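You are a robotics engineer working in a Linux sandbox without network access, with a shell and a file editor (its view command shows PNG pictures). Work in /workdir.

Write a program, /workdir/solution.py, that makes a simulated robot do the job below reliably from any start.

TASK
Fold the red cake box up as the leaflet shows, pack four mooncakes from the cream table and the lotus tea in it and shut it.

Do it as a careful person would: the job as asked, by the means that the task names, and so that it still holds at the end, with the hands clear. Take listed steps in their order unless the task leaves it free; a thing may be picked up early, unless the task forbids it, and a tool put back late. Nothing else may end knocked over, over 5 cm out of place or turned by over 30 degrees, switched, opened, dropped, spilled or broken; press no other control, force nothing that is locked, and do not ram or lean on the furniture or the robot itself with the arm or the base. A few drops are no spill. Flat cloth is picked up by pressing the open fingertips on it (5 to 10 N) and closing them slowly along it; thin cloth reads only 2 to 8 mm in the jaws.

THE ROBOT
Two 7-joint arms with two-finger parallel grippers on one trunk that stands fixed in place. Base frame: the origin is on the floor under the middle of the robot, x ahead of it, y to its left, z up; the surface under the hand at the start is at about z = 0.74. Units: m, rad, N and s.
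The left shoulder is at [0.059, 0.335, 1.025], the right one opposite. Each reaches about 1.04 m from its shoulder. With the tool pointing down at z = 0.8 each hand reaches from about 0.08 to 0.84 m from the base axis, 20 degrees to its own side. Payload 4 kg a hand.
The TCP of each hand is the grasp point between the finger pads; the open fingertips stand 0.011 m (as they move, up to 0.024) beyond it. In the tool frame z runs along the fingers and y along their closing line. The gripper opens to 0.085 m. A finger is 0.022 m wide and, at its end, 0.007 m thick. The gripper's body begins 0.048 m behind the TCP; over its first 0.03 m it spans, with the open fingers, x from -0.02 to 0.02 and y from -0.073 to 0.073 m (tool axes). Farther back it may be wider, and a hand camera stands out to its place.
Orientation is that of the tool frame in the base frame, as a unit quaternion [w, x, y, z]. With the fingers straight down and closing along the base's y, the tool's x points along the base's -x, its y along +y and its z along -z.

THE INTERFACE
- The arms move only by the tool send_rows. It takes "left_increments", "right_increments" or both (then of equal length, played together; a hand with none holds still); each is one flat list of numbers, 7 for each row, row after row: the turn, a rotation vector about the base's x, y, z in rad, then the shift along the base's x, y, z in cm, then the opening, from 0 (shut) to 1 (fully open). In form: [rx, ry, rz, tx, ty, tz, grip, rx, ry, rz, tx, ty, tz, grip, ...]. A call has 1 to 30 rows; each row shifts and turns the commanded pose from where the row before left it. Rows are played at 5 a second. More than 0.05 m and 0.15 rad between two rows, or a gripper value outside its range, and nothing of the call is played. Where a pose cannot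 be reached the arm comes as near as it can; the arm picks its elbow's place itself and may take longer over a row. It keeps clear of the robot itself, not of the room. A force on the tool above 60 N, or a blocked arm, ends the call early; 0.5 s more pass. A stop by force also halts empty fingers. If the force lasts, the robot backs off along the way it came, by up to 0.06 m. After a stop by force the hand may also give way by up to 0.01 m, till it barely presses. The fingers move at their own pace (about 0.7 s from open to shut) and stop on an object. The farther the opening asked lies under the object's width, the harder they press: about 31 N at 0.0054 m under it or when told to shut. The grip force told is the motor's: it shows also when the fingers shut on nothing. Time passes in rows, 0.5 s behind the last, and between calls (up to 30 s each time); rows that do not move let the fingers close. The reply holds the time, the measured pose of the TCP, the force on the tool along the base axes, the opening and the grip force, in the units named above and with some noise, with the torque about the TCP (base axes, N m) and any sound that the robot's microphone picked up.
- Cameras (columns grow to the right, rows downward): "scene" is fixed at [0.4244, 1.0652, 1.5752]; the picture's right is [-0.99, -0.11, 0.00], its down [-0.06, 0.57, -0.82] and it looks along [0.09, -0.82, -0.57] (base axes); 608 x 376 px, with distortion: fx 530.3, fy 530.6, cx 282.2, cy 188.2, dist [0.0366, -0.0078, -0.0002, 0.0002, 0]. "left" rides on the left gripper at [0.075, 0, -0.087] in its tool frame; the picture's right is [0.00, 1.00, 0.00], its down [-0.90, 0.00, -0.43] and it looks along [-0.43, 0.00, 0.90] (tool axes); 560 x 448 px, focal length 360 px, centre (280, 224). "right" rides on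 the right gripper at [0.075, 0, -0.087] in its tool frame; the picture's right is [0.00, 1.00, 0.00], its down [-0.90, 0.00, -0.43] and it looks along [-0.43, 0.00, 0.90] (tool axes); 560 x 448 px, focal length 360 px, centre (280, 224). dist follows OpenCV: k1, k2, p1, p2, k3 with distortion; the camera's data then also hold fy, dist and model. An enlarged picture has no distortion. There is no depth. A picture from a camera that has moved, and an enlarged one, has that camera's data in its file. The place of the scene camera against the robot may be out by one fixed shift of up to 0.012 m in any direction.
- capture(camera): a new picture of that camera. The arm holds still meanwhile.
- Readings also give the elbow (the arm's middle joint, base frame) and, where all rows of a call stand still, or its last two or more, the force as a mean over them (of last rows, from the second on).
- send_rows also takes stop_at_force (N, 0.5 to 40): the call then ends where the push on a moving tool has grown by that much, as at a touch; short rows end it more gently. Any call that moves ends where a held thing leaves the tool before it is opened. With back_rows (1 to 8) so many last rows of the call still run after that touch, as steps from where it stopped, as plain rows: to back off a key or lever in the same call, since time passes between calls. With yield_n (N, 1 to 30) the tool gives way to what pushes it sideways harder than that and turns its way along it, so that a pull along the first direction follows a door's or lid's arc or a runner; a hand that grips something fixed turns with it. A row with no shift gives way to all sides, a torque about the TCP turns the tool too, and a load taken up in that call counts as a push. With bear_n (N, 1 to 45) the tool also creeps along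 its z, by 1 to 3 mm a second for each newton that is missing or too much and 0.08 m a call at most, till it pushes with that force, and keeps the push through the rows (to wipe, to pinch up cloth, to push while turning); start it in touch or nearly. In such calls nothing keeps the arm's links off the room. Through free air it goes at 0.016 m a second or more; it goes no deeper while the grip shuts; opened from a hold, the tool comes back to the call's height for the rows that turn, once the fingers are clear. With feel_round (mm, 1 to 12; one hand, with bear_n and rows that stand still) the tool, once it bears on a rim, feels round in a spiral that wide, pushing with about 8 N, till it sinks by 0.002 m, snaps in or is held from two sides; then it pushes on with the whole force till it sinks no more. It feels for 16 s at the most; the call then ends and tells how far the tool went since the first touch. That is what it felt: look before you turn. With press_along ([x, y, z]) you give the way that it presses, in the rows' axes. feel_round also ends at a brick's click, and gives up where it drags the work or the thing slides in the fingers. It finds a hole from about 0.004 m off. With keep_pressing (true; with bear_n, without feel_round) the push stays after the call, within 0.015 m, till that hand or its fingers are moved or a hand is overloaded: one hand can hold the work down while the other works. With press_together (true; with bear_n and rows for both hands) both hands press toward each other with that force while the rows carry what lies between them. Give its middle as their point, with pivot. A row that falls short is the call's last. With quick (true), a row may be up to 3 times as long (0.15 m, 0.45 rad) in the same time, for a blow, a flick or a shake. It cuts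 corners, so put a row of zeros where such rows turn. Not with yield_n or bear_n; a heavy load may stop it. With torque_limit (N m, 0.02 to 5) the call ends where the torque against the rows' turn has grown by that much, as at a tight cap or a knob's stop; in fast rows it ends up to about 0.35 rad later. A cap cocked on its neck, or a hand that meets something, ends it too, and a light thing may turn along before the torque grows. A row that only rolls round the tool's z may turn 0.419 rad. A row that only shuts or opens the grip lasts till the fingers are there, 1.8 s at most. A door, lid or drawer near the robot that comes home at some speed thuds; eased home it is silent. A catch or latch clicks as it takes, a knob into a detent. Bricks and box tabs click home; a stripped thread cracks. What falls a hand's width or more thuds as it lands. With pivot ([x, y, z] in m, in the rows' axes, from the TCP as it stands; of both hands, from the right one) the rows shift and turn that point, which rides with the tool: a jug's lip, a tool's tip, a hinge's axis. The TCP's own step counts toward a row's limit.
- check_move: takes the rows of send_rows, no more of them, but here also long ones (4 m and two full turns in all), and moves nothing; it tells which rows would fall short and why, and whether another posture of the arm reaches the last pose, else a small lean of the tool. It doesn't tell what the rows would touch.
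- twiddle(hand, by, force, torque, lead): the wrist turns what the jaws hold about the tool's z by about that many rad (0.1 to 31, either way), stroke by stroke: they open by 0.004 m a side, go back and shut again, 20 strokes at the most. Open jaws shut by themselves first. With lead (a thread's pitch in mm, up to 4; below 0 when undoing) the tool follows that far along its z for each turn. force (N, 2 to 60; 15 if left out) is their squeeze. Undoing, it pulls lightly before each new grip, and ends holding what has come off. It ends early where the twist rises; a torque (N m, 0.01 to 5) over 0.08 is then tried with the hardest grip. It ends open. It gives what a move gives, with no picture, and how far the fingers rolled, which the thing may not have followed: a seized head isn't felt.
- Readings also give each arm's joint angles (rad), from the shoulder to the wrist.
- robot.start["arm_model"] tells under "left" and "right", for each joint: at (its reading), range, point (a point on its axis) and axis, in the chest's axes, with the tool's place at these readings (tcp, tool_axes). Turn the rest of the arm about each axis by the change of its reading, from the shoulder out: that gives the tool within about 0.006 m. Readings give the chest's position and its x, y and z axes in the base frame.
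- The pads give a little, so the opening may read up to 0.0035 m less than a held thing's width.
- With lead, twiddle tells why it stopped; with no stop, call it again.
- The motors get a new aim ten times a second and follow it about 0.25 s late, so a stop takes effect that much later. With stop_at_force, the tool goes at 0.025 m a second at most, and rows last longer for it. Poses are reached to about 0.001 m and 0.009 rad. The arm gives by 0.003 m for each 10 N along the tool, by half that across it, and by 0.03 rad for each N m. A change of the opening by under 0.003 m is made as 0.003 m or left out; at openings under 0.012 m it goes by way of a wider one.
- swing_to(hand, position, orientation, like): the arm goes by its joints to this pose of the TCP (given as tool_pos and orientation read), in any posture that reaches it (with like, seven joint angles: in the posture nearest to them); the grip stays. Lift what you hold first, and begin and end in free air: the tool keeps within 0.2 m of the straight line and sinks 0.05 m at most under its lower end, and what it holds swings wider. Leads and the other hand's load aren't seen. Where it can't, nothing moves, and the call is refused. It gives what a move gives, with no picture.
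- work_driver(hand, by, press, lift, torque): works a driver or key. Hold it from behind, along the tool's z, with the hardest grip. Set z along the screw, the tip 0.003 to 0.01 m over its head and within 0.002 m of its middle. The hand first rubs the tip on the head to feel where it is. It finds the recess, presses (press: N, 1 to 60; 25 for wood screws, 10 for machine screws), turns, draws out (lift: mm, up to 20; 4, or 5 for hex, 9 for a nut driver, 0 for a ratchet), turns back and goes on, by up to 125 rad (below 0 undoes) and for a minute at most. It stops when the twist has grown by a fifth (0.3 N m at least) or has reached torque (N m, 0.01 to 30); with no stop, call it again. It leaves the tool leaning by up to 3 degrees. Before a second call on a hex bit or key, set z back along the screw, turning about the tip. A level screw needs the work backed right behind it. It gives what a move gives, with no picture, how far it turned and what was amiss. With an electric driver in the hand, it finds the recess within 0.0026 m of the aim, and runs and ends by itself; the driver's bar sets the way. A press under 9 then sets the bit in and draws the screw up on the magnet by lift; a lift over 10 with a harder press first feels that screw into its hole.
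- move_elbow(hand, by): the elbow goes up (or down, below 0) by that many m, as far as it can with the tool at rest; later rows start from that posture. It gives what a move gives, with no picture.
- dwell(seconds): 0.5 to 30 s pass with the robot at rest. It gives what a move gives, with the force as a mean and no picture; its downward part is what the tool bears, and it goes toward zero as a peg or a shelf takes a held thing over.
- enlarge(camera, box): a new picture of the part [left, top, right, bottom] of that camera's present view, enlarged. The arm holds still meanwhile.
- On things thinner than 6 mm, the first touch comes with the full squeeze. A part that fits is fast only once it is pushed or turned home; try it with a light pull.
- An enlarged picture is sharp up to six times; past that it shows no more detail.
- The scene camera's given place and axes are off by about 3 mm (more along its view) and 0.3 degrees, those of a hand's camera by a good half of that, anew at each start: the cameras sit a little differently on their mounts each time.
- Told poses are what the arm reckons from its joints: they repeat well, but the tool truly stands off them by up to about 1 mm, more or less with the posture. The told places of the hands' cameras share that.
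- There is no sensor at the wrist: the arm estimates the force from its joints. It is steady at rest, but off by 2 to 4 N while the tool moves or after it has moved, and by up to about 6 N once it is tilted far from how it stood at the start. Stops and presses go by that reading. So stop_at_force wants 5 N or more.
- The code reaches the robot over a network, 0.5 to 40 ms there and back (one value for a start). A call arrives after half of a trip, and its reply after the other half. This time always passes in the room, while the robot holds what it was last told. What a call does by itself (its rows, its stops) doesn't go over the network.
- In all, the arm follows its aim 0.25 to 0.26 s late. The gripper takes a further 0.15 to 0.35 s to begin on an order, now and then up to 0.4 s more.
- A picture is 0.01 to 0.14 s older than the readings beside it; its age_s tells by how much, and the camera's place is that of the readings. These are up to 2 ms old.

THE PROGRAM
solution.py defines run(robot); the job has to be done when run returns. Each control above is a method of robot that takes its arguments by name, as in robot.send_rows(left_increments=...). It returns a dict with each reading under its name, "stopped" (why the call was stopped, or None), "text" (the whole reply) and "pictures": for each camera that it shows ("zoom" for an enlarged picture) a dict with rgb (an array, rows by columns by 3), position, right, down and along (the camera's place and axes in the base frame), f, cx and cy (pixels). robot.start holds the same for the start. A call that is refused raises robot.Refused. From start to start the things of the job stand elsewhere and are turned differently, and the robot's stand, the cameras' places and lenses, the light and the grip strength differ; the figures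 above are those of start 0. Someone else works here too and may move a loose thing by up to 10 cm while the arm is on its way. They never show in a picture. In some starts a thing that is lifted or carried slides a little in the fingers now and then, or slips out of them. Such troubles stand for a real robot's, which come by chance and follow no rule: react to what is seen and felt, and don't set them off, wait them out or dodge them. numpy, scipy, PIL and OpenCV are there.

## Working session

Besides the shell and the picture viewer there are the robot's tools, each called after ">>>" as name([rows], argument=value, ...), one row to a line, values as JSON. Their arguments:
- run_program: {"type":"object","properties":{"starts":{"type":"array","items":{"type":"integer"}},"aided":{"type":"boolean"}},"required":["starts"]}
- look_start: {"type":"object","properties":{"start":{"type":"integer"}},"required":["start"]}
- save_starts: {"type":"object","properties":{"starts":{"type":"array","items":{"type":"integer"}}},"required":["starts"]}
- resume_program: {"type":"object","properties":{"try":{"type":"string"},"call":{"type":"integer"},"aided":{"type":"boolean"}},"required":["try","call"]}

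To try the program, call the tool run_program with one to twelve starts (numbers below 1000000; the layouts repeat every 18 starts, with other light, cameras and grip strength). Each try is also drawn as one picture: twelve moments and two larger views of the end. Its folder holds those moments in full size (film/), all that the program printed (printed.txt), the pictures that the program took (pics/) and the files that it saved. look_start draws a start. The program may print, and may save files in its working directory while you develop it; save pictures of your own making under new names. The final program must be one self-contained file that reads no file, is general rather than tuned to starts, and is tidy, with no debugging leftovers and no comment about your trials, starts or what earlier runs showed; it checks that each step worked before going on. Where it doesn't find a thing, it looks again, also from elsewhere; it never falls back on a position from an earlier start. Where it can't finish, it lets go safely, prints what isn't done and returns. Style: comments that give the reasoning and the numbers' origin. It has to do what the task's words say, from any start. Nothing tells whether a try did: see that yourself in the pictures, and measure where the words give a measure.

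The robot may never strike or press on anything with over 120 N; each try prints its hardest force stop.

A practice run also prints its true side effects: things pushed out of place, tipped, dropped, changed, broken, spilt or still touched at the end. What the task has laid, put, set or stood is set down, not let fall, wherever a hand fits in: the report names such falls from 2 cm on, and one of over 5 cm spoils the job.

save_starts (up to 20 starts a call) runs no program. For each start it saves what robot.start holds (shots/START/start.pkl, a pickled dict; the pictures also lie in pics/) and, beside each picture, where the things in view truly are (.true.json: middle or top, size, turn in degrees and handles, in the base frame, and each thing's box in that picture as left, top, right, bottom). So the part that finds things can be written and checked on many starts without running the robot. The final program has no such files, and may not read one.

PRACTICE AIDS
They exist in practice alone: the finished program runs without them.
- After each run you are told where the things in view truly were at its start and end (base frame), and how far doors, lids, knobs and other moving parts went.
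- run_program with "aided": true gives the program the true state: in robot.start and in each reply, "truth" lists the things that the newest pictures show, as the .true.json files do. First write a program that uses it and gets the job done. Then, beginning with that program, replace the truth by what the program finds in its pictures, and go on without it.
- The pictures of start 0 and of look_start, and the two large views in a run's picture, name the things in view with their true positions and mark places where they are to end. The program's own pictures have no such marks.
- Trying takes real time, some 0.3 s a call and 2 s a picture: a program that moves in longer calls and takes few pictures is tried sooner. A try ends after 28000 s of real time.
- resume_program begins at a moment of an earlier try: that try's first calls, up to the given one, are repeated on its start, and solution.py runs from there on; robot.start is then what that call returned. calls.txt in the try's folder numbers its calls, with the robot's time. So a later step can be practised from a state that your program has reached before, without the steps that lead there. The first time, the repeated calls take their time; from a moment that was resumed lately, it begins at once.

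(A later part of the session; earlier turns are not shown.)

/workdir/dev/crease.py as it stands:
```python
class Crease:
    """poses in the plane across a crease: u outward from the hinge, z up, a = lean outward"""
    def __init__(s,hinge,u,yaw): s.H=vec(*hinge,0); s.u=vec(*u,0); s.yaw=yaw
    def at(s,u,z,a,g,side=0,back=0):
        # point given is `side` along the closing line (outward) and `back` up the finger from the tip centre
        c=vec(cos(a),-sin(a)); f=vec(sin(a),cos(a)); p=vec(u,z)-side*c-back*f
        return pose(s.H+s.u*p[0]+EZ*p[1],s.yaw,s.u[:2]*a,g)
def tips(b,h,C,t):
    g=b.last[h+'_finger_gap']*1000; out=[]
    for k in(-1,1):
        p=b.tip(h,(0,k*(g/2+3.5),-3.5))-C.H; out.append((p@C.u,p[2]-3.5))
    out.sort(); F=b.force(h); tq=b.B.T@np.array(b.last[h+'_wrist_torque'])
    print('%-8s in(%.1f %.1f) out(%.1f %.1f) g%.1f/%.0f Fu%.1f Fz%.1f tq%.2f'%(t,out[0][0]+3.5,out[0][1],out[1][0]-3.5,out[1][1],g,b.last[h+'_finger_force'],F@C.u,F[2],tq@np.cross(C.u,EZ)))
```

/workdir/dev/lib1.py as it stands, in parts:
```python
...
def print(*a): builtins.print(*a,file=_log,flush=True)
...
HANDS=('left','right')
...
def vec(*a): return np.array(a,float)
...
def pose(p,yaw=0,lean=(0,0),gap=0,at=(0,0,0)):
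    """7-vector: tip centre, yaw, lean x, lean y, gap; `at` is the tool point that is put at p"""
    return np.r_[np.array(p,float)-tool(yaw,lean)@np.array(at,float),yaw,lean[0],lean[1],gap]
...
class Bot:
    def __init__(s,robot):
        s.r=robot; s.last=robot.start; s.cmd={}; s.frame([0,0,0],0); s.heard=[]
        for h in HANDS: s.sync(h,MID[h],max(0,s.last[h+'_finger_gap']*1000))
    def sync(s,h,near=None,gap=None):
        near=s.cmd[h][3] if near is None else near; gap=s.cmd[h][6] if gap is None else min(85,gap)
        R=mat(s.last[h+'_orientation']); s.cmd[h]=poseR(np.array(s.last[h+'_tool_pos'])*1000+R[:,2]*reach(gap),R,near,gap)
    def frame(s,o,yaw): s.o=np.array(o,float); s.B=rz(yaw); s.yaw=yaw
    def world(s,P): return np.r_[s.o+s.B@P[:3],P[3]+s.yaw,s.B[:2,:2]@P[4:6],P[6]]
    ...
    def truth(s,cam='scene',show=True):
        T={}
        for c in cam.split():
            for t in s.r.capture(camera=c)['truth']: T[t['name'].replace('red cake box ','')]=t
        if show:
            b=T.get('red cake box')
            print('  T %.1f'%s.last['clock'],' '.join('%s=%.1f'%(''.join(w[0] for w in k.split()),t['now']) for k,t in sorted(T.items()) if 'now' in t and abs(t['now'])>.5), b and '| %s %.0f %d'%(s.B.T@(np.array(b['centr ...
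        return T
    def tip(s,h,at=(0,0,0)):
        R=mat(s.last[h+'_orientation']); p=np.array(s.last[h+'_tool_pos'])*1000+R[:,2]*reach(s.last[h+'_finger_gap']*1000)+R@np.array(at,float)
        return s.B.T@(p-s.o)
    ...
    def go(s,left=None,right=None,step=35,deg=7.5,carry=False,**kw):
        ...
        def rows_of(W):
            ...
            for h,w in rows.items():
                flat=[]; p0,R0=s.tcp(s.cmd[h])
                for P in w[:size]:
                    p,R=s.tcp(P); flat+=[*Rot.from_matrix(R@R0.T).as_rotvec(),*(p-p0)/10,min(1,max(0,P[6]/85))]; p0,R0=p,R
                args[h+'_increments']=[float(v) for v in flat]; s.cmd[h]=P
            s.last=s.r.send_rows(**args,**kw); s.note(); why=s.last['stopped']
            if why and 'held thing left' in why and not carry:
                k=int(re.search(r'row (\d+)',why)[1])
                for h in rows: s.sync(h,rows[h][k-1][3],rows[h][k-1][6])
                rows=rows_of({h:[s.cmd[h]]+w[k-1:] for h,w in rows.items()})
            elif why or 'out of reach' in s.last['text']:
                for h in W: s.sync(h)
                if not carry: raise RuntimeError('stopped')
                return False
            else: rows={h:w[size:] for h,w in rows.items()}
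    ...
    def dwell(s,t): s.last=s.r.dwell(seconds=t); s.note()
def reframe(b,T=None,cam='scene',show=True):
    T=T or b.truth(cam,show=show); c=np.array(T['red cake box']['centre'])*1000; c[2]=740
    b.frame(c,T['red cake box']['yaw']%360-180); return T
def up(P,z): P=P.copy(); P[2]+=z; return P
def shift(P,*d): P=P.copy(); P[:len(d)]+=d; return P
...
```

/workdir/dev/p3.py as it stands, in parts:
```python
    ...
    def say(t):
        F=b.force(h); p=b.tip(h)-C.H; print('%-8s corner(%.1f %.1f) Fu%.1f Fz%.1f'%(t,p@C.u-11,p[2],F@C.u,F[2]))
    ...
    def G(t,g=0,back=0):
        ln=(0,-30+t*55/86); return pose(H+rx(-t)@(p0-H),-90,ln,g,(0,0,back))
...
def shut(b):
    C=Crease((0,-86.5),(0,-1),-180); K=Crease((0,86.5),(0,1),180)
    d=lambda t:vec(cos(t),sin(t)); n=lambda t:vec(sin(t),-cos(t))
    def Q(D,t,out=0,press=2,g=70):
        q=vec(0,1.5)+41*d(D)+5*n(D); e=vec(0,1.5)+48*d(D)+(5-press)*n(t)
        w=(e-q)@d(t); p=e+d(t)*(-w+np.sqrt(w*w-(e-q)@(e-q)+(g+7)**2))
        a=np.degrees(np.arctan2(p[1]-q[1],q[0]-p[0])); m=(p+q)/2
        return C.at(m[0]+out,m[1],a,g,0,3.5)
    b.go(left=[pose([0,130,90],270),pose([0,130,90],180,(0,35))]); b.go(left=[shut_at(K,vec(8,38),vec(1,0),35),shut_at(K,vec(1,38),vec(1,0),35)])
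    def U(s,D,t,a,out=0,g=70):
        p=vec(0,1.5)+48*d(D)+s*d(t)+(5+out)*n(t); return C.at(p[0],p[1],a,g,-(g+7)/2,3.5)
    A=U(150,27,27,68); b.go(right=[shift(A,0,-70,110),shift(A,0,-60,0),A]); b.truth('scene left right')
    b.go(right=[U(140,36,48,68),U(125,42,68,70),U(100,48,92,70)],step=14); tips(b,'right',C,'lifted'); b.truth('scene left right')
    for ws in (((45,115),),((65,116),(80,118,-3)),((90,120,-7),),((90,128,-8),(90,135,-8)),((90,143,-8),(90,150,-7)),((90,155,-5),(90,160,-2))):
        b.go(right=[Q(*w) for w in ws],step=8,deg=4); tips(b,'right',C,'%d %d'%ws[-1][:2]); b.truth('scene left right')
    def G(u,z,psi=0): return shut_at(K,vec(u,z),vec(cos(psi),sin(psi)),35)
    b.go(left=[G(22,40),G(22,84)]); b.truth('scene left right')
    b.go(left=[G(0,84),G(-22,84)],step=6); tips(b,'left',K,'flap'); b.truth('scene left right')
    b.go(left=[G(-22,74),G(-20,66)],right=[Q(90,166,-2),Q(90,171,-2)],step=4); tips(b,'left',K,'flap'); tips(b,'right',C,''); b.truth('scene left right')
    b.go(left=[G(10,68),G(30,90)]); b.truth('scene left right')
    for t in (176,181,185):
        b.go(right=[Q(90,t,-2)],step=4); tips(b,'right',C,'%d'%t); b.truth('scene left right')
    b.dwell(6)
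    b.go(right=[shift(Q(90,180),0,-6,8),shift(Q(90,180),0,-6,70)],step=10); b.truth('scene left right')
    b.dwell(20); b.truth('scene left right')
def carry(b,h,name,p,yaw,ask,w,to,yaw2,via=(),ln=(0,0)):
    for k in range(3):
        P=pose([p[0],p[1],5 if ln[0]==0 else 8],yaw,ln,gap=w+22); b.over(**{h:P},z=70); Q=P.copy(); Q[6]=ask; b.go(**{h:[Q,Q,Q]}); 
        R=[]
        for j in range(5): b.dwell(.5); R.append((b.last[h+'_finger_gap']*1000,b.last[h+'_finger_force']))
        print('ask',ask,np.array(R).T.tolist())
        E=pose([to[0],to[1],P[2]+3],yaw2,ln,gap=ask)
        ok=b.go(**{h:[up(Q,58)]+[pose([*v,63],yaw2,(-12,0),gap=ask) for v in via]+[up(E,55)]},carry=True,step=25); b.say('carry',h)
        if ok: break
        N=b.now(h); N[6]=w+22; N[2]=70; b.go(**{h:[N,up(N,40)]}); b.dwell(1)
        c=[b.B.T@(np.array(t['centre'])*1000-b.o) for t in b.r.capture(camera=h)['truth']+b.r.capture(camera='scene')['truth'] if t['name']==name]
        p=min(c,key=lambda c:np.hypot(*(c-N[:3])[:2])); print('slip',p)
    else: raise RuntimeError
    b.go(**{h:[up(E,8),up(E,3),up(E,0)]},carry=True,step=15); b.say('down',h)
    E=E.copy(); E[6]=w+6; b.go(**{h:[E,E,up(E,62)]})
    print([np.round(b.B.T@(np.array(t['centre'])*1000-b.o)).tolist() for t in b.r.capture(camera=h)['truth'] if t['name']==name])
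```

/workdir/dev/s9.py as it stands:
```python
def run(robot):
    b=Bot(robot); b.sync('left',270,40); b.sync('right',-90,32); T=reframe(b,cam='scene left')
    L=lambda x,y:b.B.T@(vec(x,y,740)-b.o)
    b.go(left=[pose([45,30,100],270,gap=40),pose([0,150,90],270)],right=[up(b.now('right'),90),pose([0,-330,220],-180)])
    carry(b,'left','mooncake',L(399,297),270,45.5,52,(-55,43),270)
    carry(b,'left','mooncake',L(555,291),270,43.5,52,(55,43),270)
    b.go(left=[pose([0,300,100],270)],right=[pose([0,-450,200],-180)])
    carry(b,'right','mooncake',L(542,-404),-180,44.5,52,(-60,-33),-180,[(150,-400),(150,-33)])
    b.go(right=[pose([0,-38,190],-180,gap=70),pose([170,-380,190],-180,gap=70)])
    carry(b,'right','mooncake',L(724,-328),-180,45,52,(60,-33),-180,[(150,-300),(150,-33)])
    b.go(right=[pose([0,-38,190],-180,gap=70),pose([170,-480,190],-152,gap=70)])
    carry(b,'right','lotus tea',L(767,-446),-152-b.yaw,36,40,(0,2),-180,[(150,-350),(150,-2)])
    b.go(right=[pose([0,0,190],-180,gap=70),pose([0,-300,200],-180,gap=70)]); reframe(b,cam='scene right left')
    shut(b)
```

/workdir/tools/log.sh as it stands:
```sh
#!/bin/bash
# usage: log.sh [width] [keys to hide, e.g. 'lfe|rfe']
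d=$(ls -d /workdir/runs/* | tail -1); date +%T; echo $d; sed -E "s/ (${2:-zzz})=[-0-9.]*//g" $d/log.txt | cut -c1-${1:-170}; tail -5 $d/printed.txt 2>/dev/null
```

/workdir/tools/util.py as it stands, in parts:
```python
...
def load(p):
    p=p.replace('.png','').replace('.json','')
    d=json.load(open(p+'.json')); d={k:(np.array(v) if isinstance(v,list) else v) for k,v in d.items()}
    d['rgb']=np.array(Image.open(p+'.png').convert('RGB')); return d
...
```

```bash
cd /workdir && tools/log.sh 220 'fw|iw|wt|lbe|rbe'
```

```text
00:27:39
/workdir/runs/040_start11
  T 444.9 bw=31.7 ls=90.1 l=-0.6 lf=69.4 rlw=90.4 | [527.  54. 741.] 3 0
ask 45.5 [[47.199999999999996, 46.9, 46.9, 46.9, 46.9], [4.9, 4.9, 4.7, 4.7, 4.8]]
carry     t=461.6 l [-53.9  42.3  62.6] F[ 1.4 -0.7  0.2] g46.9/5
down      t=463.4 l [-53.5  42.6   8.6] F[1.1 0.6 2. ] g46.9/5
[[-53.0, 43.0, 16.0], [40.0, 235.0, 13.0], [177.0, -392.0, 13.0], [-9.0, -458.0, 13.0]]
ask 43.5 [[45.900000000000006, 45.900000000000006, 45.900000000000006, 45.900000000000006, 45.900000000000006], [7.8, 8.1, 7.7, 8.4, 8.1]]
carry     t=476.4 l [56.1 41.8 63.1] F[ 2.1  1.9 -3.7] g45.9/8
down      t=478.1 l [56.3 42.3  8.6] F[0.8 0.1 1.7] g45.9/8
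[[-52.0, 43.0, 16.0], [57.0, 43.0, 16.0], [177.0, -392.0, 13.0], [-9.0, -458.0, 13.0]]
ask 44.5 [[46.9, 46.9, 46.9, 46.9, 46.9], [5.1, 5.6, 5.0, 5.3, 5.3]]
carry     t=498.5 r [-60.4 -33.1  64.1] F[ 0.5 -0.6 -0.8] g46.5/5
down      t=500.2 r [-60.5 -32.8   9.3] F[-0.9  0.8  1.2] g46.9/5
[[-52.0, 43.0, 16.0], [57.0, 43.0, 16.0], [-60.0, -33.0, 16.0], [177.0, -392.0, 13.0]]
   off by 5.0 right
ask 45 [[53.1, 53.1, 53.1, 53.1, 53.1], [5.5, 5.8, 5.4, 5.4, 5.9]]
   !! t=515.7 ['stopped in row 3 (right hand): the held thing left the tool; the commanded pose is now the measured one']
carry     t=515.7 r [ 176.4 -390.2   48.1] F[-1.  -0.8  0.4] g46.5/0
slip [ 163.6 -394.1   13. ]
ask 45 [[46.9, 46.9, 46.9, 46.9, 46.9], [5.1, 5.6, 4.8, 5.3, 5.4]]
carry     t=531.9 r [ 59.  -33.3  63. ] F[-1.  -0.5 -0.3] g46.9/5
down      t=533.6 r [ 59.3 -33.1   8.8] F[-0.5  0.7  2. ] g46.9/4
[[-52.0, 43.0, 16.0], [57.0, 43.0, 16.0], [-60.0, -33.0, 16.0], [59.0, -32.0, 16.0]]
ask 36 [[39.9, 39.9, 39.9, 39.9, 39.9], [21.1, 21.0, 20.4, 20.7, 21.2]]
carry     t=555.9 r [ 0.1  2.2 62.9] F[-0.5  1.   0.6] g39.9/21
down      t=557.6 r [-0.6  1.6  7.9] F[-0.4  0.4  1.2] g39.9/21
[[0.0, 1.0, 17.0]]
  T 562.1 bw=31.7 lfe=89.6 llw=101.8 l=-0.6 lf=69.4 rlw=90.4 rs=91.5 | [ 1.  -0.1  1. ] 0 0
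  T 573.0 llw=101.8 ls=89.4 l=-0.6 lf=69.4 rlw=90.4 rs=91.5 | [-0.1 -1.   1. ] 0 0
lifted   in(37.6 133.1) out(56.9 60.4) g70.3/0 Fu-0.5 Fz-0.8 tq-0.06
  T 576.2 bw=74.5 l=5.5 lf=69.4 rlw=90.4 | [-1.1 -0.9  1. ] 0 0
45 115   in(10.5 95.0) out(28.8 21.9) g70.3/1 Fu0.9 Fz2.0 tq0.06
  T 578.1 bw=86.0 l=5.8 rlw=90.4 rs=91.5 | [-1.   0.1  1. ] 0 0
80 118   in(-18.8 107.1) out(7.9 36.1) g71.6/0 Fu3.3 Fz0.9 tq0.02
  T 579.5 bw=90.6 l=19.8 lf=69.4 rlw=90.4 rs=91.5 | [0. 0. 2.] 0 1
90 120   in(-31.4 106.9) out(-0.7 38.0) g71.6/3 Fu7.7 Fz1.2 tq0.18
  T 581.5 bw=90.6 l=25.8 lf=69.4 rlw=90.4 | [1.2 2.9 2. ] 0 0
90 135   in(-46.6 96.7) out(-0.7 38.2) g71.9/3 Fu7.6 Fz1.8 tq0.34
  T 583.7 bw=90.8 l=40.7 lf=69.4 rlw=90.4 | [1.2 3.9 1. ] 0 0
90 150   in(-59.1 84.4) out(-0.8 39.4) g72.3/2 Fu8.2 Fz1.5 tq-0.15
  T 585.2 bw=90.8 l=54.9 rlw=90.4 rs=91.5 | [1.2 3.9 1. ] 0 0
90 160   in(-62.5 73.9) out(1.2 39.4) g71.6/1 Fu2.5 Fz3.0 tq-0.09
  T 586.6 bw=90.8 llw=101.7 l=65.5 lf=69.4 rlw=90.4 rs=91.5 | [0.1 2.  1. ] 0 0
   !! t=587.6 ['stopped in row 3 (right hand): the held thing left the tool; the commanded pose is now the measured one']
  T 588.3 bw=90.8 llw=101.7 l=67.2 lf=69.4 rlw=90.4 rs=91.5 | [0.3 5.  1. ] 0 0
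flap     in(-13.5 71.2) out(-14.8 67.2) g0.0/16 Fu2.4 Fz-0.4 tq0.07
  T 590.6 bw=86.2 l=67.5 lf=113.7 rlw=90.4 rs=91.5 | [0.3 6.  1. ] 0 0
flap     in(-10.9 52.9) out(-12.1 48.9) g0.0/16 Fu2.6 Fz-0.1 tq0.09
         in(-68.6 65.3) out(1.4 42.8) g73.3/5 Fu2.7 Fz6.8 tq-0.22
  T 592.4 bw=85.5 l=76.1 lf=113.8 rlw=90.4 rs=91.5 | [0.3 6.  1. ] 0 0
   !! t=593.5 ['stopped in row 2 (right hand): the held thing left the tool; the commanded pose is now the measured one']
  T 594.3 bw=90.5 ls=89.5 l=79.0 lf=69.7 rlw=90.4 rs=91.5 | [0.4 7.  1. ] 0 0
176      in(-69.5 56.9) out(0.5 40.8) g71.6/1 Fu0.8 Fz2.5 tq-0.16
  T 595.1 bw=90.5 ls=89.5 l=82.8 lf=58.9 rlw=90.4 rs=91.5 | [0.4 7.  1. ] 0 0
181      in(-72.3 54.3) out(-0.1 43.8) g72.9/3 Fu-1.0 Fz5.4 tq-0.26
  T 596.0 bw=90.5 ls=89.5 l=84.3 lf=51.1 rlw=90.4 rs=91.5 | [0.4 7.  1. ] 0 0
185      in(-75.2 50.5) out(-1.2 44.5) g74.2/4 Fu-2.5 Fz6.1 tq-0.21
  T 597.4 bw=88.8 ls=89.5 l=87.2 lf=39.9 rlw=90.4 rs=91.5 | [0.4 7.  1. ] 0 0
  T 606.3 bw=76.5 llw=101.6 l=58.7 lf=56.2 rlw=90.4 rs=91.5 | [0.4 7.  1. ] 0 0
  T 627.0 bw=76.4 llw=101.6 l=58.6 lf=56.2 rlw=90.4 | [0.4 7.  1. ] 0 0
```

```bash
cd /workdir && grep -nE " (50[0-9]|51[0-5]|56[0-3])\.[0-9] s" runs/040_start11/calls.txt | cut -c1-60; ls runs/040_start11/pics | grep png | tail -22 | tr '\n' ' '
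```

```text
350:350 500.2 s send_rows
351:351 501.5 s send_rows
352:352 501.6 s capture
353:353 505.1 s send_rows
354:354 507.8 s send_rows
355:355 508.5 s send_rows
356:356 509.6 s send_rows
357:357 510.6 s dwell
358:358 511.7 s dwell
359:359 512.7 s dwell
360:360 513.7 s dwell
361:361 514.8 s dwell
362:362 515.7 s send_rows
391:391 562.1 s send_rows
392:392 562.2 s capture
393:393 562.2 s capture
394:394 562.3 s capture
486_right.png 488_scene.png 489_left.png 490_right.png 493_scene.png 494_left.png 495_right.png 497_scene.png 498_left.png 499_right.png 501_scene.png 502_left.png 503_right.png 505_scene.png 506_left.png 507_right.png 510_scene.png 511_left.png 512_right.png 514_scene.png 515_left.png 516_right.png 
```

View /workdir/runs/040_start11/film.png

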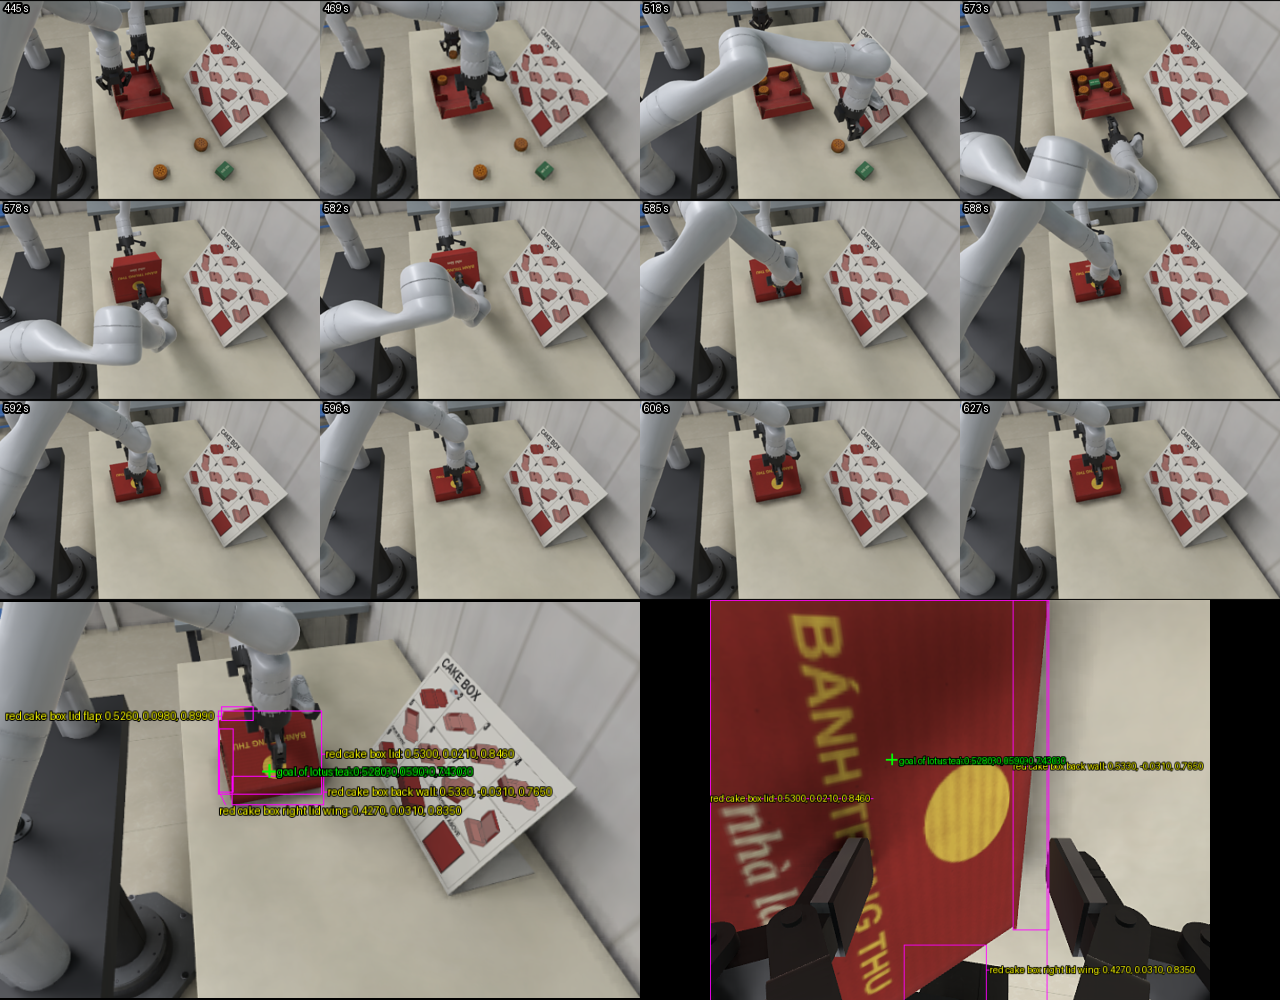

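```bash
cd /workdir && python3 - <<'E'
s=open('dev/lib1.py').read()
s=s.replace("""                for h in rows: s.sync(h,rows[h][k-1][3],rows[h][k-1][6])
                rows=rows_of({h:[s.cmd[h]]+w[k-1:] for h,w in rows.items()})
""","""                for h in HANDS:
                    if h not in rows: rows[h]=[s.cmd[h]]*n
                    s.sync(h,rows[h][k-1][3],rows[h][k-1][6])
                rows=rows_of({h:[s.cmd[h]]+w[k-1:] for h,w in rows.items()})
""")
open('dev/lib1.py','w').write(s)
s=open('dev/p3.py').read()
a=s.index("    b.go(left=[pose([0,130,90],270)"); z=s.index("def carry")
s=s[:a]+'''    def G(u,z): return K.at(u,z,65,0,0,1)
    b.go(left=[pose([0,160,90],270),up(G(40,42),30)]); b.go(left=[G(12,42),G(3,42)])
    def U(s,D,t,a,out=0,g=70):
        p=vec(0,1.5)+48*d(D)+s*d(t)+(5+out)*n(t); return C.at(p[0],p[1],a,g,-(g+7)/2,3.5)
    A=U(150,27,27,68); b.go(right=[shift(A,0,-70,110),shift(A,0,-60,0),A])
    b.go(right=[U(140,36,48,68),U(125,42,68,70),U(100,48,92,70)],step=14)
    b.go(right=[Q(*w) for w in ((45,115),(65,116),(80,118,-3),(90,120,-5),(90,135,-5),(90,150,-4),(90,160,-3))],step=8,deg=4); b.truth('scene left right')
    def total():
        g=b.last['right_finger_gap']*1000
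        p=max((b.tip('right',(0,k*(g/2+3.5),-3.5))-C.H for k in(-1,1)),key=lambda p:p[1]); v=vec(p@C.u,p[2]-49.5)
        return np.degrees(np.arctan2(v[1],v[0])+np.arcsin(5/np.linalg.norm(v)))
    def lower(t,c,left=None):
        for k in range(3):
            b.go(right=[Q(90,c,-3)],left=left if k==0 else None,step=4); e=t-total(); print('lower',t,c,total()); tips(b,'right',C,'')
            if e<1: break
            c+=e
        b.truth('scene left right'); return c
    c=lower(162,163)
    b.go(left=[G(25,42),G(25,80)]); b.truth('scene left right')
    b.go(left=[G(0,80),G(-21,80)],step=6); tips(b,'left',K,'flap'); b.truth('scene left right')
    c=lower(170,c+9,[G(-16,65)]); tips(b,'left',K,'flap')
    b.go(left=[G(0,65),G(30,70)],step=8); b.truth('scene left right')
    for t in (175,180,182): c=lower(t,c+5)
    b.dwell(6)
    for t in (180,176,170,160): b.go(right=[Q(90,t,3)],step=5); b.truth('scene left right')
    b.go(right=[shift(Q(90,160,3),0,-40,120)],step=20); b.truth('scene left right')
    b.dwell(20); b.truth('scene left right')
'''+s[z:]
open('dev/p3.py','w').write(s)
open('dev/s9.py','w').write('''def run(robot):
    b=Bot(robot); b.sync('left',270,58); b.sync('right',-180,70); T=reframe(b,cam='scene left right')
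    shut(b)
''')
E
cat dev/lib1.py dev/crease.py dev/p1.py dev/p2.py dev/p3.py dev/s9.py > solution.py
```

```text
(no output)
```

>>> resume_program(try="040_start11", call=391, aided=true)

```text
start 11: the program crashed; ended at 559 s after 4 calls; force stops 1, the hardest at 78 N; side effects: none; picture: runs/041_start11/film.png
truly, at the start (base frame, m): red cake box middle [0.522, 0.049, 0.741], turned -177.0 degrees; mooncake middle [0.542, -0.404, 0.753], turned 138.0 degrees; red cake box inside top [0.522, 0.047, 0.743], turned -177.0 degrees; mooncake middle [0.399, 0.297, 0.753], turned -57.0 degrees; mooncake middle [0.724, -0.328, 0.753], turned -159.0 degrees; mooncake middle [0.555, 0.291, 0.753], turned -59.0 degrees; lotus tea middle [0.767, -0.446, 0.754], turned -152.0 degrees; red cake box front wall middle [0.516, 0.159, 0.741], turned to -0.0 degrees (shut 90.0, open 0.0); red cake box wall top middle [0.515, 0.187, 0.741], turned to -0.0 degrees (shut 90.0, open 0.0); red cake box inner wall middle [0.514, 0.213, 0.741], turned to -0.0 degrees (shut 90.0, open 0.0); red cake box left front ear middle [0.647, 0.168, 0.741], turned to -0.0 degrees (shut 90.0, open 0.0); red cake box left side middle [0.653, 0.055, 0.741], turned to 0.0 degrees (shut 90.0, open 0.0); red cake box right front ear middle [0.386, 0.154, 0.741], turned to -0.0 degrees (shut 90.0, open 0.0); red cake box right side middle [0.392, 0.042, 0.741], turned to 0.0 degrees (shut 90.0, open 0.0); red cake box back wall middle [0.528, -0.062, 0.741], turned to -0.0 degrees (shut 90.0, open 0.0); red cake box left back ear middle [0.658, -0.055, 0.741], turned to 0.0 degrees (shut 90.0, open 0.0)
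truly, at the end (base frame, m): red cake box middle [0.529, 0.054, 0.741], turned -177.0 degrees; mooncake middle [0.474, 0.094, 0.756], turned -57.0 degrees; red cake box inside top [0.529, 0.052, 0.743], turned -177.0 degrees; mooncake middle [0.584, 0.1, 0.756], turned -60.0 degrees; mooncake middle [0.47, 0.017, 0.756], turned 138.0 degrees; mooncake middle [0.712, -0.333, 0.753], turned -154.0 degrees; lotus tea middle [0.767, -0.446, 0.754], turned -152.0 degrees; red cake box wall top middle [0.525, 0.138, 0.789], turned to 92.2 degrees (shut 90.0, open 0.0); red cake box front wall middle [0.524, 0.141, 0.766], turned to 89.4 degrees (shut 90.0, open 0.0); red cake box inner wall middle [0.525, 0.134, 0.766], turned to 86.9 degrees (shut 90.0, open 0.0); red cake box left side middle [0.635, 0.06, 0.766], turned to 91.6 degrees (shut 90.0, open 0.0); red cake box right side middle [0.423, 0.048, 0.766], turned to 91.5 degrees (shut 90.0, open 0.0); red cake box left back ear middle [0.612, -0.025, 0.765], turned to 89.7 degrees (shut 90.0, open 0.0); red cake box right back ear middle [0.455, -0.032, 0.765], turned to 92.6 degrees (shut 90.0, open 0.0); red cake box back wall middle [0.535, -0.053, 0.754], turned to 31.7 degrees (shut 90.0, open 0.0); red cake box left lid wing middle [0.637, -0.131, 0.826], turned to 101.8 degrees (shut 90.0, open 0.0)
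truly, parts that move: red cake box front wall turns from 90 (shut) to 0 (open) degrees: -0 at the start, -0 to 89.4 on the way, 89.4 at the end; red cake box wall top turns from 90 (shut) to 0 (open) degrees: -0 at the start, -0 to 92.2 on the way, 92.2 at the end; red cake box inner wall turns from 90 (shut) to 0 (open) degrees: -0 at the start, -0 to 86.9 on the way, 86.9 at the end; red cake box left front ear turns from 90 (shut) to 0 (open) degrees: -0 at the start, -0 to -0 on the way, -0 at the end; red cake box left side turns from 90 (shut) to 0 (open) degrees: 0 at the start, 0 to 91.7 on the way, 91.6 at the end; red cake box right front ear turns from 90 (shut) to 0 (open) degrees: -0 at the start, -0 to -0 on the way, -0 at the end; red cake box right side turns from 90 (shut) to 0 (open) degrees: 0 at the start, 0 to 91.5 on the way, 91.5 at the end; red cake box back wall turns from 90 (shut) to 0 (open) degrees: -0 at the start, -0 to 31.7 on the way, 31.7 at the end
Traceback (most recent call last):
  File "solution.py", line 332, in run
    shut(b)
    ~~~~^^^
  File "solution.py", line 288, in shut
    b.go(left=[pose([0,160,90],270),up(G(40,42),30)]); b.go(left=[G(12,42),G(3,42)])
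    ~~~~^^^^^^^^^^^^^^^^^^^^^^^^^^^^^^^^^^^^^^^^^^^^^
  File "solution.py", line 92, in go
    if not carry: raise RuntimeError('stopped')
                  ^^^^^^^^^^^^^^^^^^^^^^^^^^^^^
RuntimeError: stopped
```

```bash
cd /workdir && tools/log.sh 200 'fw|iw|wt|lbe|rbe|ls|rs'
```

```text
00:35:31
/workdir/runs/041_start11
  T 557.1 bw=31.7 llw=101.8 | [529.  54. 741.] 3 0
   !! t=558.5 ['left hand out of reach, approached as far as the arm can: row 1 (row 1: the arm would meet the other arm; short by 0.022 m and 0.0 rad)']
    ~~~~^^^^^^^^^^^^^^^^^^^^^^^^^^^^^^^^^^^^^^^^^^^^^
  File "solution.py", line 92, in go
    if not carry: raise RuntimeError('stopped')
                  ^^^^^^^^^^^^^^^^^^^^^^^^^^^^^
RuntimeError: stopped
```

```bash
cd /workdir && sed -n 345,372p runs/040_start11/calls.txt | tr '\n' ';'; ls runs/040_start11/pics | grep png | head -24 | tr '\n' ' '; ls runs/041_start11/film; python3 - <<'E'
import json,glob
for i in (11,0,2):
  for f in glob.glob(f'/workdir/shots/{i}/pics/*scene.true.json'):
    for t in json.load(open(f))['things']:
        if 'cake box' not in t['name'] and t['name']!='mooncake': print(i,t)
E
```

```text
345 488.5 s dwell;346 489.6 s dwell;347 490.6 s dwell;348 494.5 s send_rows;349 498.5 s send_rows;350 500.2 s send_rows;351 501.5 s send_rows;352 501.6 s capture;353 505.1 s send_rows;354 507.8 s send_rows;355 508.5 s send_rows;356 509.6 s send_rows;357 510.6 s dwell;358 511.7 s dwell;359 512.7 s dwell;360 513.7 s dwell;361 514.8 s dwell;362 515.7 s send_rows;363 516.8 s send_rows;364 518.3 s dwell;365 518.4 s capture;366 518.4 s capture;367 519.9 s send_rows;368 521.8 s send_rows;369 522.9 s dwell;370 523.9 s dwell;371 524.9 s dwell;372 525.9 s dwell;360_right.png 361_scene.png 362_left.png 374_left.png 386_left.png 400_right.png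 413_right.png 414_scene.png 425_right.png 439_right.png 441_scene.png 442_right.png 443_left.png 447_scene.png 448_left.png 449_right.png 451_scene.png 452_left.png 453_right.png 455_scene.png 456_left.png 457_right.png 459_scene.png 460_left.png 00_445s.png
01_469s.png
02_469s.png
03_495s.png
04_495s.png
05_521s.png
06_521s.png
07_548s.png
08_548s.png
09_557s.png
10_557s.png
11_559s.png
11 {'name': 'lotus tea', 'centre': [0.767, -0.446, 0.754], 'size': [0.05, 0.04, 0.028], 'yaw': -152.0, 'tilt': 0, 'foot_top_z': [0.74, 0.768], 'box': [408, 304, 445, 342]}
0 {'name': 'lotus tea', 'centre': [0.708, -0.171, 0.754], 'size': [0.05, 0.04, 0.028], 'yaw': -85.0, 'tilt': 0, 'foot_top_z': [0.74, 0.768], 'box': [222, 161, 238, 179]}
2 {'name': 'lotus tea', 'centre': [0.763, -0.411, 0.754], 'size': [0.05, 0.04, 0.028], 'yaw': 40.0, 'tilt': 0, 'foot_top_z': [0.74, 0.768], 'box': [245, 100, 264, 115]}
```

View /workdir/runs/041_start11/film.png

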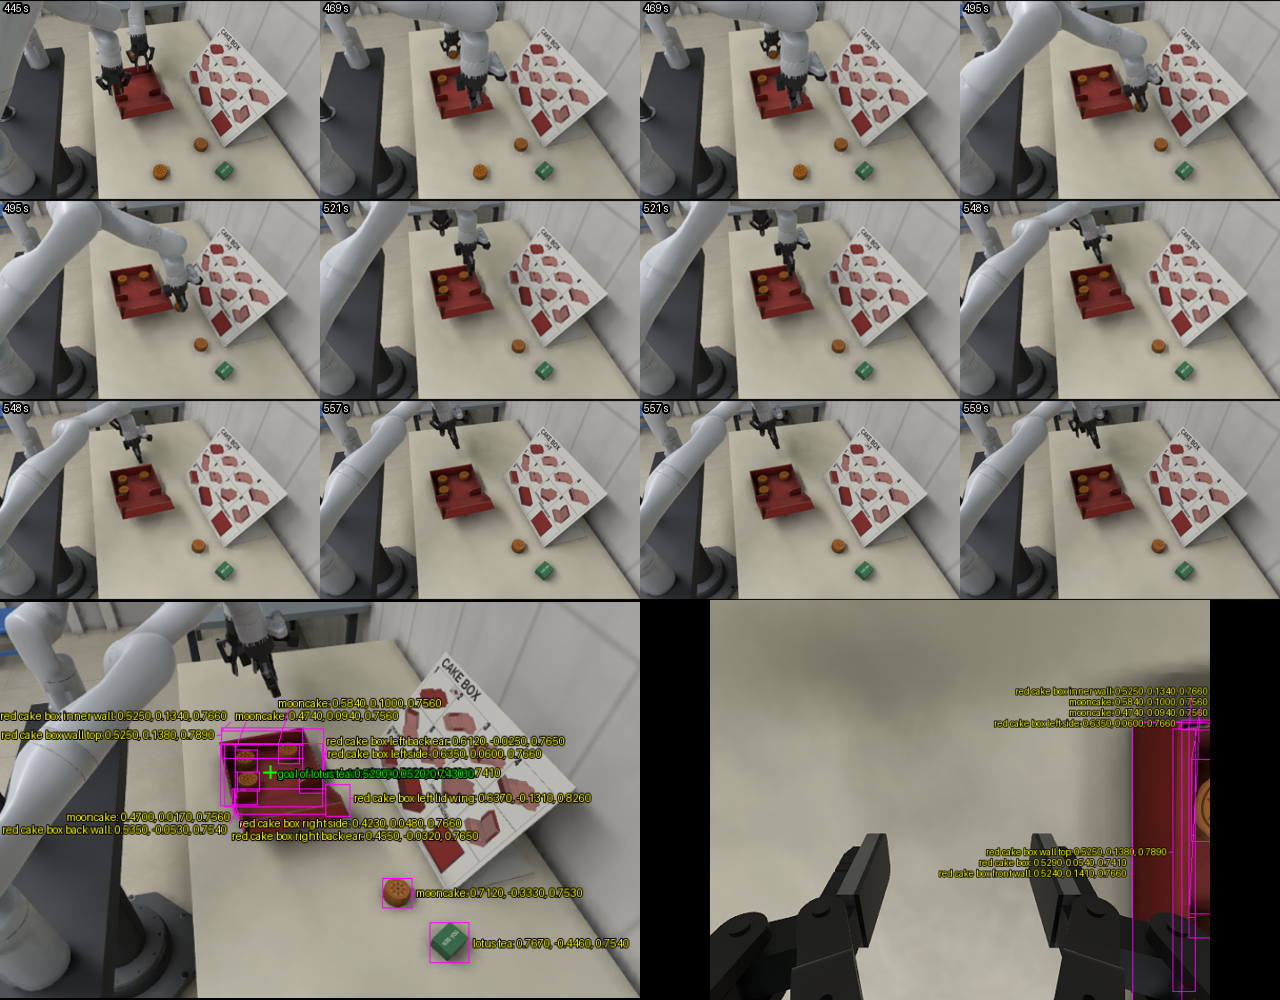

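```bash
cd /workdir && cat > dev/s9.py <<'E'
def run(robot):
    b=Bot(robot); b.sync('left',270,58); b.sync('right',-180,70); T=reframe(b,cam='scene left right')
    L=lambda x,y:b.B.T@(vec(x,y,740)-b.o)
    p=L(724,-328); print(p)
    for z in (70,40,20,5):
        b.go(right=[pose([p[0],p[1],z],-180,gap=74)]); b.say('z%d'%z,'right'); print([np.round(b.B.T@(np.array(t['centre'])*1000-b.o)).tolist() for t in b.r.capture(camera='right')['truth'] if t['name']=='mooncake'])
    b.r.capture(camera='scene')
    b.go(right=[pose([p[0],p[1],70],-180,gap=74)])
    c=[b.B.T@(np.array(t['centre'])*1000-b.o) for t in b.r.capture(camera='right')['truth'] if t['name']=='mooncake']; p=min(c,key=lambda c:np.linalg.norm(c-p))
    b.go(right=[pose([p[0]-60,p[1],190],-180,gap=74),pose([p[0]-60,p[1],190],0,gap=74),pose([p[0],p[1],190],0,gap=74)])
    carry(b,'right','mooncake',p,0,45,52,(60,-33),-180,[(150,-300),(150,-33)])
    b.go(right=[pose([0,-38,190],-180,gap=70),pose([170,-480,190],-152,gap=70)])
    carry(b,'right','lotus tea',L(767,-446),-152-b.yaw,37.5,40,(0,2),-180,[(150,-350),(150,-2)])
    b.go(right=[pose([0,0,190],-180,gap=70),pose([0,-300,200],-180,gap=70)]); reframe(b,cam='scene right left')
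    shut(b)
E
cat dev/lib1.py dev/crease.py dev/p1.py dev/p2.py dev/p3.py dev/s9.py > solution.py
```

```text
(no output)
```

>>> resume_program(try="040_start11", call=353, aided=true)

```text
start 11: the program ran to its end; ended at 635 s after 113 calls; force stops 0; side effects: none; picture: runs/042_start11/film.png
truly, at the start (base frame, m): red cake box middle [0.522, 0.049, 0.741], turned -177.0 degrees; mooncake middle [0.542, -0.404, 0.753], turned 138.0 degrees; red cake box inside top [0.522, 0.047, 0.743], turned -177.0 degrees; mooncake middle [0.399, 0.297, 0.753], turned -57.0 degrees; mooncake middle [0.724, -0.328, 0.753], turned -159.0 degrees; mooncake middle [0.555, 0.291, 0.753], turned -59.0 degrees; lotus tea middle [0.767, -0.446, 0.754], turned -152.0 degrees; red cake box front wall middle [0.516, 0.159, 0.741], turned to -0.0 degrees (shut 90.0, open 0.0); red cake box wall top middle [0.515, 0.187, 0.741], turned to -0.0 degrees (shut 90.0, open 0.0); red cake box inner wall middle [0.514, 0.213, 0.741], turned to -0.0 degrees (shut 90.0, open 0.0); red cake box left front ear middle [0.647, 0.168, 0.741], turned to -0.0 degrees (shut 90.0, open 0.0); red cake box left side middle [0.653, 0.055, 0.741], turned to 0.0 degrees (shut 90.0, open 0.0); red cake box right front ear middle [0.386, 0.154, 0.741], turned to -0.0 degrees (shut 90.0, open 0.0); red cake box right side middle [0.392, 0.042, 0.741], turned to 0.0 degrees (shut 90.0, open 0.0); red cake box back wall middle [0.528, -0.062, 0.741], turned to -0.0 degrees (shut 90.0, open 0.0); red cake box left back ear middle [0.658, -0.055, 0.741], turned to 0.0 degrees (shut 90.0, open 0.0)
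truly, at the end (base frame, m): red cake box middle [0.529, 0.06, 0.741], turned -177.0 degrees; red cake box wall top middle [0.524, 0.143, 0.789], turned to 92.2 degrees (shut 90.0, open 0.0); red cake box lid flap middle [0.525, 0.134, 0.788], turned to 90.7 degrees (shut 90.0, open 0.0); red cake box front wall middle [0.524, 0.146, 0.766], turned to 89.4 degrees (shut 90.0, open 0.0); red cake box lid middle [0.529, 0.052, 0.799], turned to 86.6 degrees (shut 90.0, open 0.0); red cake box back wall middle [0.533, -0.028, 0.766], turned to 86.9 degrees (shut 90.0, open 0.0); red cake box left lid wing middle [0.627, 0.062, 0.781], turned to 101.5 degrees (shut 90.0, open 0.0); red cake box right lid wing middle [0.427, 0.051, 0.781], turned to 90.4 degrees (shut 90.0, open 0.0); red cake box right side middle [0.423, 0.054, 0.766], turned to 91.5 degrees (shut 90.0, open 0.0); red cake box left side middle [0.635, 0.065, 0.766], turned to 89.5 degrees (shut 90.0, open 0.0); box leaflet middle [0.891, -0.138, 0.873], turned -86.0 degrees
truly, parts that move: red cake box front wall turns from 90 (shut) to 0 (open) degrees: -0 at the start, -0 to 90.2 on the way, 89.4 at the end; red cake box wall top turns from 90 (shut) to 0 (open) degrees: -0 at the start, -0 to 92.2 on the way, 92.2 at the end; red cake box inner wall turns from 90 (shut) to 0 (open) degrees: -0 at the start, -0 to 87 on the way, 87 at the end; red cake box left front ear turns from 90 (shut) to 0 (open) degrees: -0 at the start, -0 to -0 on the way, -0 at the end; red cake box left side turns from 90 (shut) to 0 (open) degrees: 0 at the start, 0 to 90.1 on the way, 89.5 at the end; red cake box right front ear turns from 90 (shut) to 0 (open) degrees: -0 at the start, -0 to -0 on the way, -0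 at the end; red cake box right side turns from 90 (shut) to 0 (open) degrees: 0 at the start, 0 to 91.5 on the way, 91.5 at the end; red cake box back wall turns from 90 (shut) to 0 (open) degrees: -0 at the start, -0 to 90.6 on the way, 86.9 at the end
```

```bash
cd /workdir && tools/log.sh 200 'fw|iw|wt|lbe|rbe|ls|rs'
```

```text
00:42:38
/workdir/runs/042_start11
  T 505.1 llw=101.8 l=-0.6 lf=69.4 | [528.  54. 741.] 3 0
[ 175.7 -391.7    0. ]
z70       t=506.7 r [ 175.5 -392.3   69.2] F[-0.8 -0.9 -0.4] g73.3/0
[[-53.0, 43.0, 16.0], [56.0, 43.0, 16.0], [-61.0, -33.0, 16.0], [158.0, -441.0, 13.0]]
z40       t=507.6 r [ 175.1 -392.2   39.1] F[-2.  -0.4 -0.8] g73.3/0
[[-53.0, 43.0, 16.0], [56.0, 43.0, 16.0], [-61.0, -33.0, 16.0], [155.0, -453.0, 13.0]]
z20       t=508.4 r [ 176.2 -393.4   24.8] F[-0.8  0.4  6.6] g74.9/2
[[-53.0, 43.0, 16.0], [56.0, 43.0, 16.0], [-61.0, -33.0, 16.0], [155.0, -453.0, 13.0]]
z5        t=509.8 r [ 176.  -392.1    4.2] F[-0.4  0.4  1.1] g73.9/0
[[-53.0, 43.0, 16.0], [56.0, 43.0, 16.0], [-61.0, -33.0, 16.0], [140.0, -427.0, 25.0]]
ask 45 [[50.2, 50.2, 50.2, 50.2, 50.2], [11.7, 12.2, 12.1, 12.6, 12.5]]
carry     t=537.0 r [ 59.2 -34.2  64.1] F[-0.3 -0.1 -1.4] g50.2/12
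down      t=538.7 r [ 59.3 -34.3   9.2] F[-0.2  0.1  2.3] g50.2/12
[[-53.0, 43.0, 16.0], [56.0, 43.0, 16.0], [-61.0, -33.0, 16.0], [60.0, -35.0, 28.0]]
ask 37.5 [[39.9, 39.9, 39.9, 39.9, 39.9], [5.1, 5.1, 5.0, 6.1, 5.4]]
carry     t=559.8 r [-0.9  0.9 63. ] F[-0.6  1.9  0.2] g39.9/5
down      t=561.5 r [-0.1  1.   7.4] F[-0.9 -0.1  1.4] g39.9/6
[[1.0, 1.0, 17.0]]
  T 566.0 bw=31.7 llw=101.8 l=-0.6 lf=69.4 rlw=90.4 | [0. 0. 1.] 0 0
  T 585.7 bw=90.6 llw=101.7 l=66.5 lf=69.4 rlw=90.4 | [0.2 3.  1. ] 0 0
lower 162 163 164.52992170501406
         in(-64.1 69.9) out(0.6 39.5) g70.9/1 Fu4.3 Fz2.1 tq-0.25
  T 586.5 bw=90.6 llw=101.7 l=70.6 lf=69.4 rlw=90.4 | [0.2 3.  1. ] 0 0
  T 587.9 bw=90.6 llw=101.7 l=71.5 lf=69.4 rlw=90.4 | [0.2 4.  1. ] 0 0
flap     in(-13.3 81.4) out(-17.3 75.1) g0.0/17 Fu4.4 Fz-0.2 tq0.13
  T 590.3 bw=85.5 l=75.3 lf=111.8 rlw=90.4 | [1.2 2.9 1. ] 0 0
lower 170 172 171.0821552899606
         in(-67.8 62.2) out(2.9 41.7) g73.3/5 Fu3.7 Fz5.0 tq-0.01
  T 591.8 bw=86.5 l=80.0 lf=108.8 rlw=90.4 | [1.2 2.9 1. ] 0 0
flap     in(-8.7 66.1) out(-12.7 59.8) g0.0/16 Fu2.7 Fz-1.1 tq0.30
  T 593.6 bw=88.2 llw=101.6 l=79.5 lf=93.5 rlw=90.4 | [1.2 2.9 1. ] 0 0
   !! t=595.3 ['stopped in row 1 (right hand): the held thing left the tool; the commanded pose is now the measured one']
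lower 175 177 176.9856384336675
         in(-71.6 55.0) out(-1.5 40.9) g71.3/1 Fu2.4 Fz4.5 tq-0.26
  T 596.0 bw=89.4 llw=101.6 l=84.5 lf=93.5 rlw=90.4 | [1.3 4.9 1. ] 0 0
lower 180 182 180.05100073899612
         in(-73.4 50.9) out(-1.5 42.7) g72.3/5 Fu1.6 Fz6.3 tq-0.22
  T 597.5 bw=89.0 l=86.7 lf=92.1 rlw=90.4 | [1.3 5.9 1. ] 0 0
lower 182 187 -176.2856632453249
         in(-73.9 46.0) out(-0.6 44.6) g73.3/6 Fu2.2 Fz9.8 tq-0.00
lower 182 545.2856632453249 183.276834721257
         in(-73.8 46.6) out(-0.5 43.4) g73.3/4 Fu2.8 Fz8.0 tq-0.01
  T 600.5 bw=88.9 l=87.2 lf=91.8 rlw=90.4 | [1.3 5.9 1. ] 0 0
   !! t=608.7 ['stopped in row 2 (right hand): the held thing left the tool; the commanded pose is now the measured one']
  T 609.5 bw=87.0 l=87.7 lf=90.2 rlw=90.4 | [1.3 5.9 1. ] 0 0
  T 610.3 bw=87.0 l=87.7 lf=90.3 rlw=90.4 | [1.3 5.9 1. ] 0 0
  T 611.1 bw=86.9 l=86.9 lf=90.6 rlw=90.4 | [1.3 5.9 1. ] 0 0
  T 612.2 bw=86.9 l=86.6 lf=90.7 rlw=90.4 | [1.3 5.9 1. ] 0 0
  T 614.2 bw=86.9 llw=101.5 l=86.6 lf=90.7 rlw=90.4 | [1.3 5.9 1. ] 0 0
  T 634.9 bw=86.9 llw=101.5 l=86.6 lf=90.7 rlw=90.4 | [1.3 5.9 1. ] 0 0
```

```bash
cd /workdir && ls runs/033_start11/pics | grep png | tr '\n' ' ' | cut -c1-900; echo; ls runs/042_start11/pics | grep png | tr '\n' ' '| cut -c1-600; cat runs/042_start11/pics/$(ls runs/042_start11/pics | grep 'right.json' | head -1); cat tools/util.py; python3 - <<'E'
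import pickle
s=pickle.load(open('/workdir/shots/3/start.pkl','rb'))
print(s.keys()); print({k:(v if k!='rgb' else v.shape) for k,v in s['pictures']['scene'].items()})
E
```

```text
000_left.png 000_right.png 000_scene.png 020_left.png 042_left.png 061_right.png 076_right.png 098_right.png 

403_scene.png 404_left.png 405_right.png 407_right.png 409_right.png 411_right.png 413_right.png 414_scene.png 416_right.png 431_right.png 444_right.png 447_scene.png 448_right.png 449_left.png 455_scene.png 456_left.png 457_right.png 459_scene.png 460_left.png 461_right.png 463_scene.png 464_left.png 465_right.png 467_scene.png 468_left.png 469_right.png 471_scene.png 472_left.png 473_right.png 475_scene.png 476_left.png 477_right.png 480_scene.png 481_left.png 482_right.png 484_scene.png 485_left.png 486_right.png 489_scene.png 490_left.png 491_right.png 495_scene.png 496_left.png 497_right.
{"position": [0.7915, -0.3126, 1.0345], "right": [0.0527, -0.9986, -0.006], "down": [-0.9017, -0.0501, 0.4295], "along": [-0.4292, -0.0172, -0.9031], "f": 360.4, "cx": 280.0, "cy": 224.0, "age_s": 0.032}import json, numpy as np, cv2, glob
from PIL import Image
def load(p):
    p=p.replace('.png','').replace('.json','')
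    d=json.load(open(p+'.json')); d={k:(np.array(v) if isinstance(v,list) else v) for k,v in d.items()}
    d['rgb']=np.array(Image.open(p+'.png').convert('RGB')); return d
def project(c,P):
    P=np.asarray(P,float)-c['position']
    z=P@c['along']; x=P@c['right']/z; y=P@c['down']/z
    if 'dist' in c:
        k1,k2,p1,p2,k3=c['dist']; r2=x*x+y*y; g=1+k1*r2+k2*r2**2+k3*r2**3
        x,y=x*g+2*p1*x*y+p2*(r2+2*x*x),y*g+p1*(r2+2*y*y)+2*p2*x*y
    return np.stack([c['cx']+c['f']*x,c['cy']+c.get('fy',c['f'])*y],-1)
def Rz(a): return np.array([[np.cos(a),-np.sin(a),0],[np.sin(a),np.cos(a),0],[0,0,1]])
def ortho(c,o,yaw,xr,yr,res,z=0.7425):
    xs=np.arange(xr[1],xr[0],-res); ys=np.arange(yr[1],yr[0],-res)
    X,Y=np.meshgrid(xs,ys,indexing='ij')
    P=np.stack([X,Y,0*X],-1)@Rz(yaw).T+[o[0],o[1],z]
    uv=(project(c,P)-0.5).astype(np.float32)
    im=cv2.remap(c['rgb'],uv[...,0],uv[...,1],cv2.INTER_CUBIC)
    h,w=c['rgb'].shape[:2]
    ok=(uv[...,0]>1)&(uv[...,0]<w-2)&(uv[...,1]>1)&(uv[...,1]<h-2)
    return im,ok,uv
dict_keys(['stopped', 'text', 'clock', 'left_tool_pos', 'left_orientation', 'left_force', 'left_wrist_torque', 'left_finger_gap', 'left_finger_force', 'left_joint angles', 'left_elbow', 'right_tool_pos', 'right_orientation', 'right_force', 'right_wrist_torque', 'right_finger_gap', 'right_finger_force', 'right_joint angles', 'right_elbow', 'chest position', 'chest axes', 'pictures', 'arm_model'])
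{'position': array([ 0.3826, -0.8683,  1.2625]), 'right': array([ 0.9948, -0.102 ,  0.    ]), 'down': array([-0.0528, -0.5153, -0.8554]), 'along': array([ 0.0872,  0.8509, -0.518 ]), 'f': 507.2, 'cx': 282.2, 'cy': 188.2, 'fy': 507.5, 'dist': array([ 0.0366, -0.0078, -0.0002,  0.0002,  0.    ]), 'model': 'radial', 'age_s': 0.093, 'rgb': (376, 608, 3)}
```

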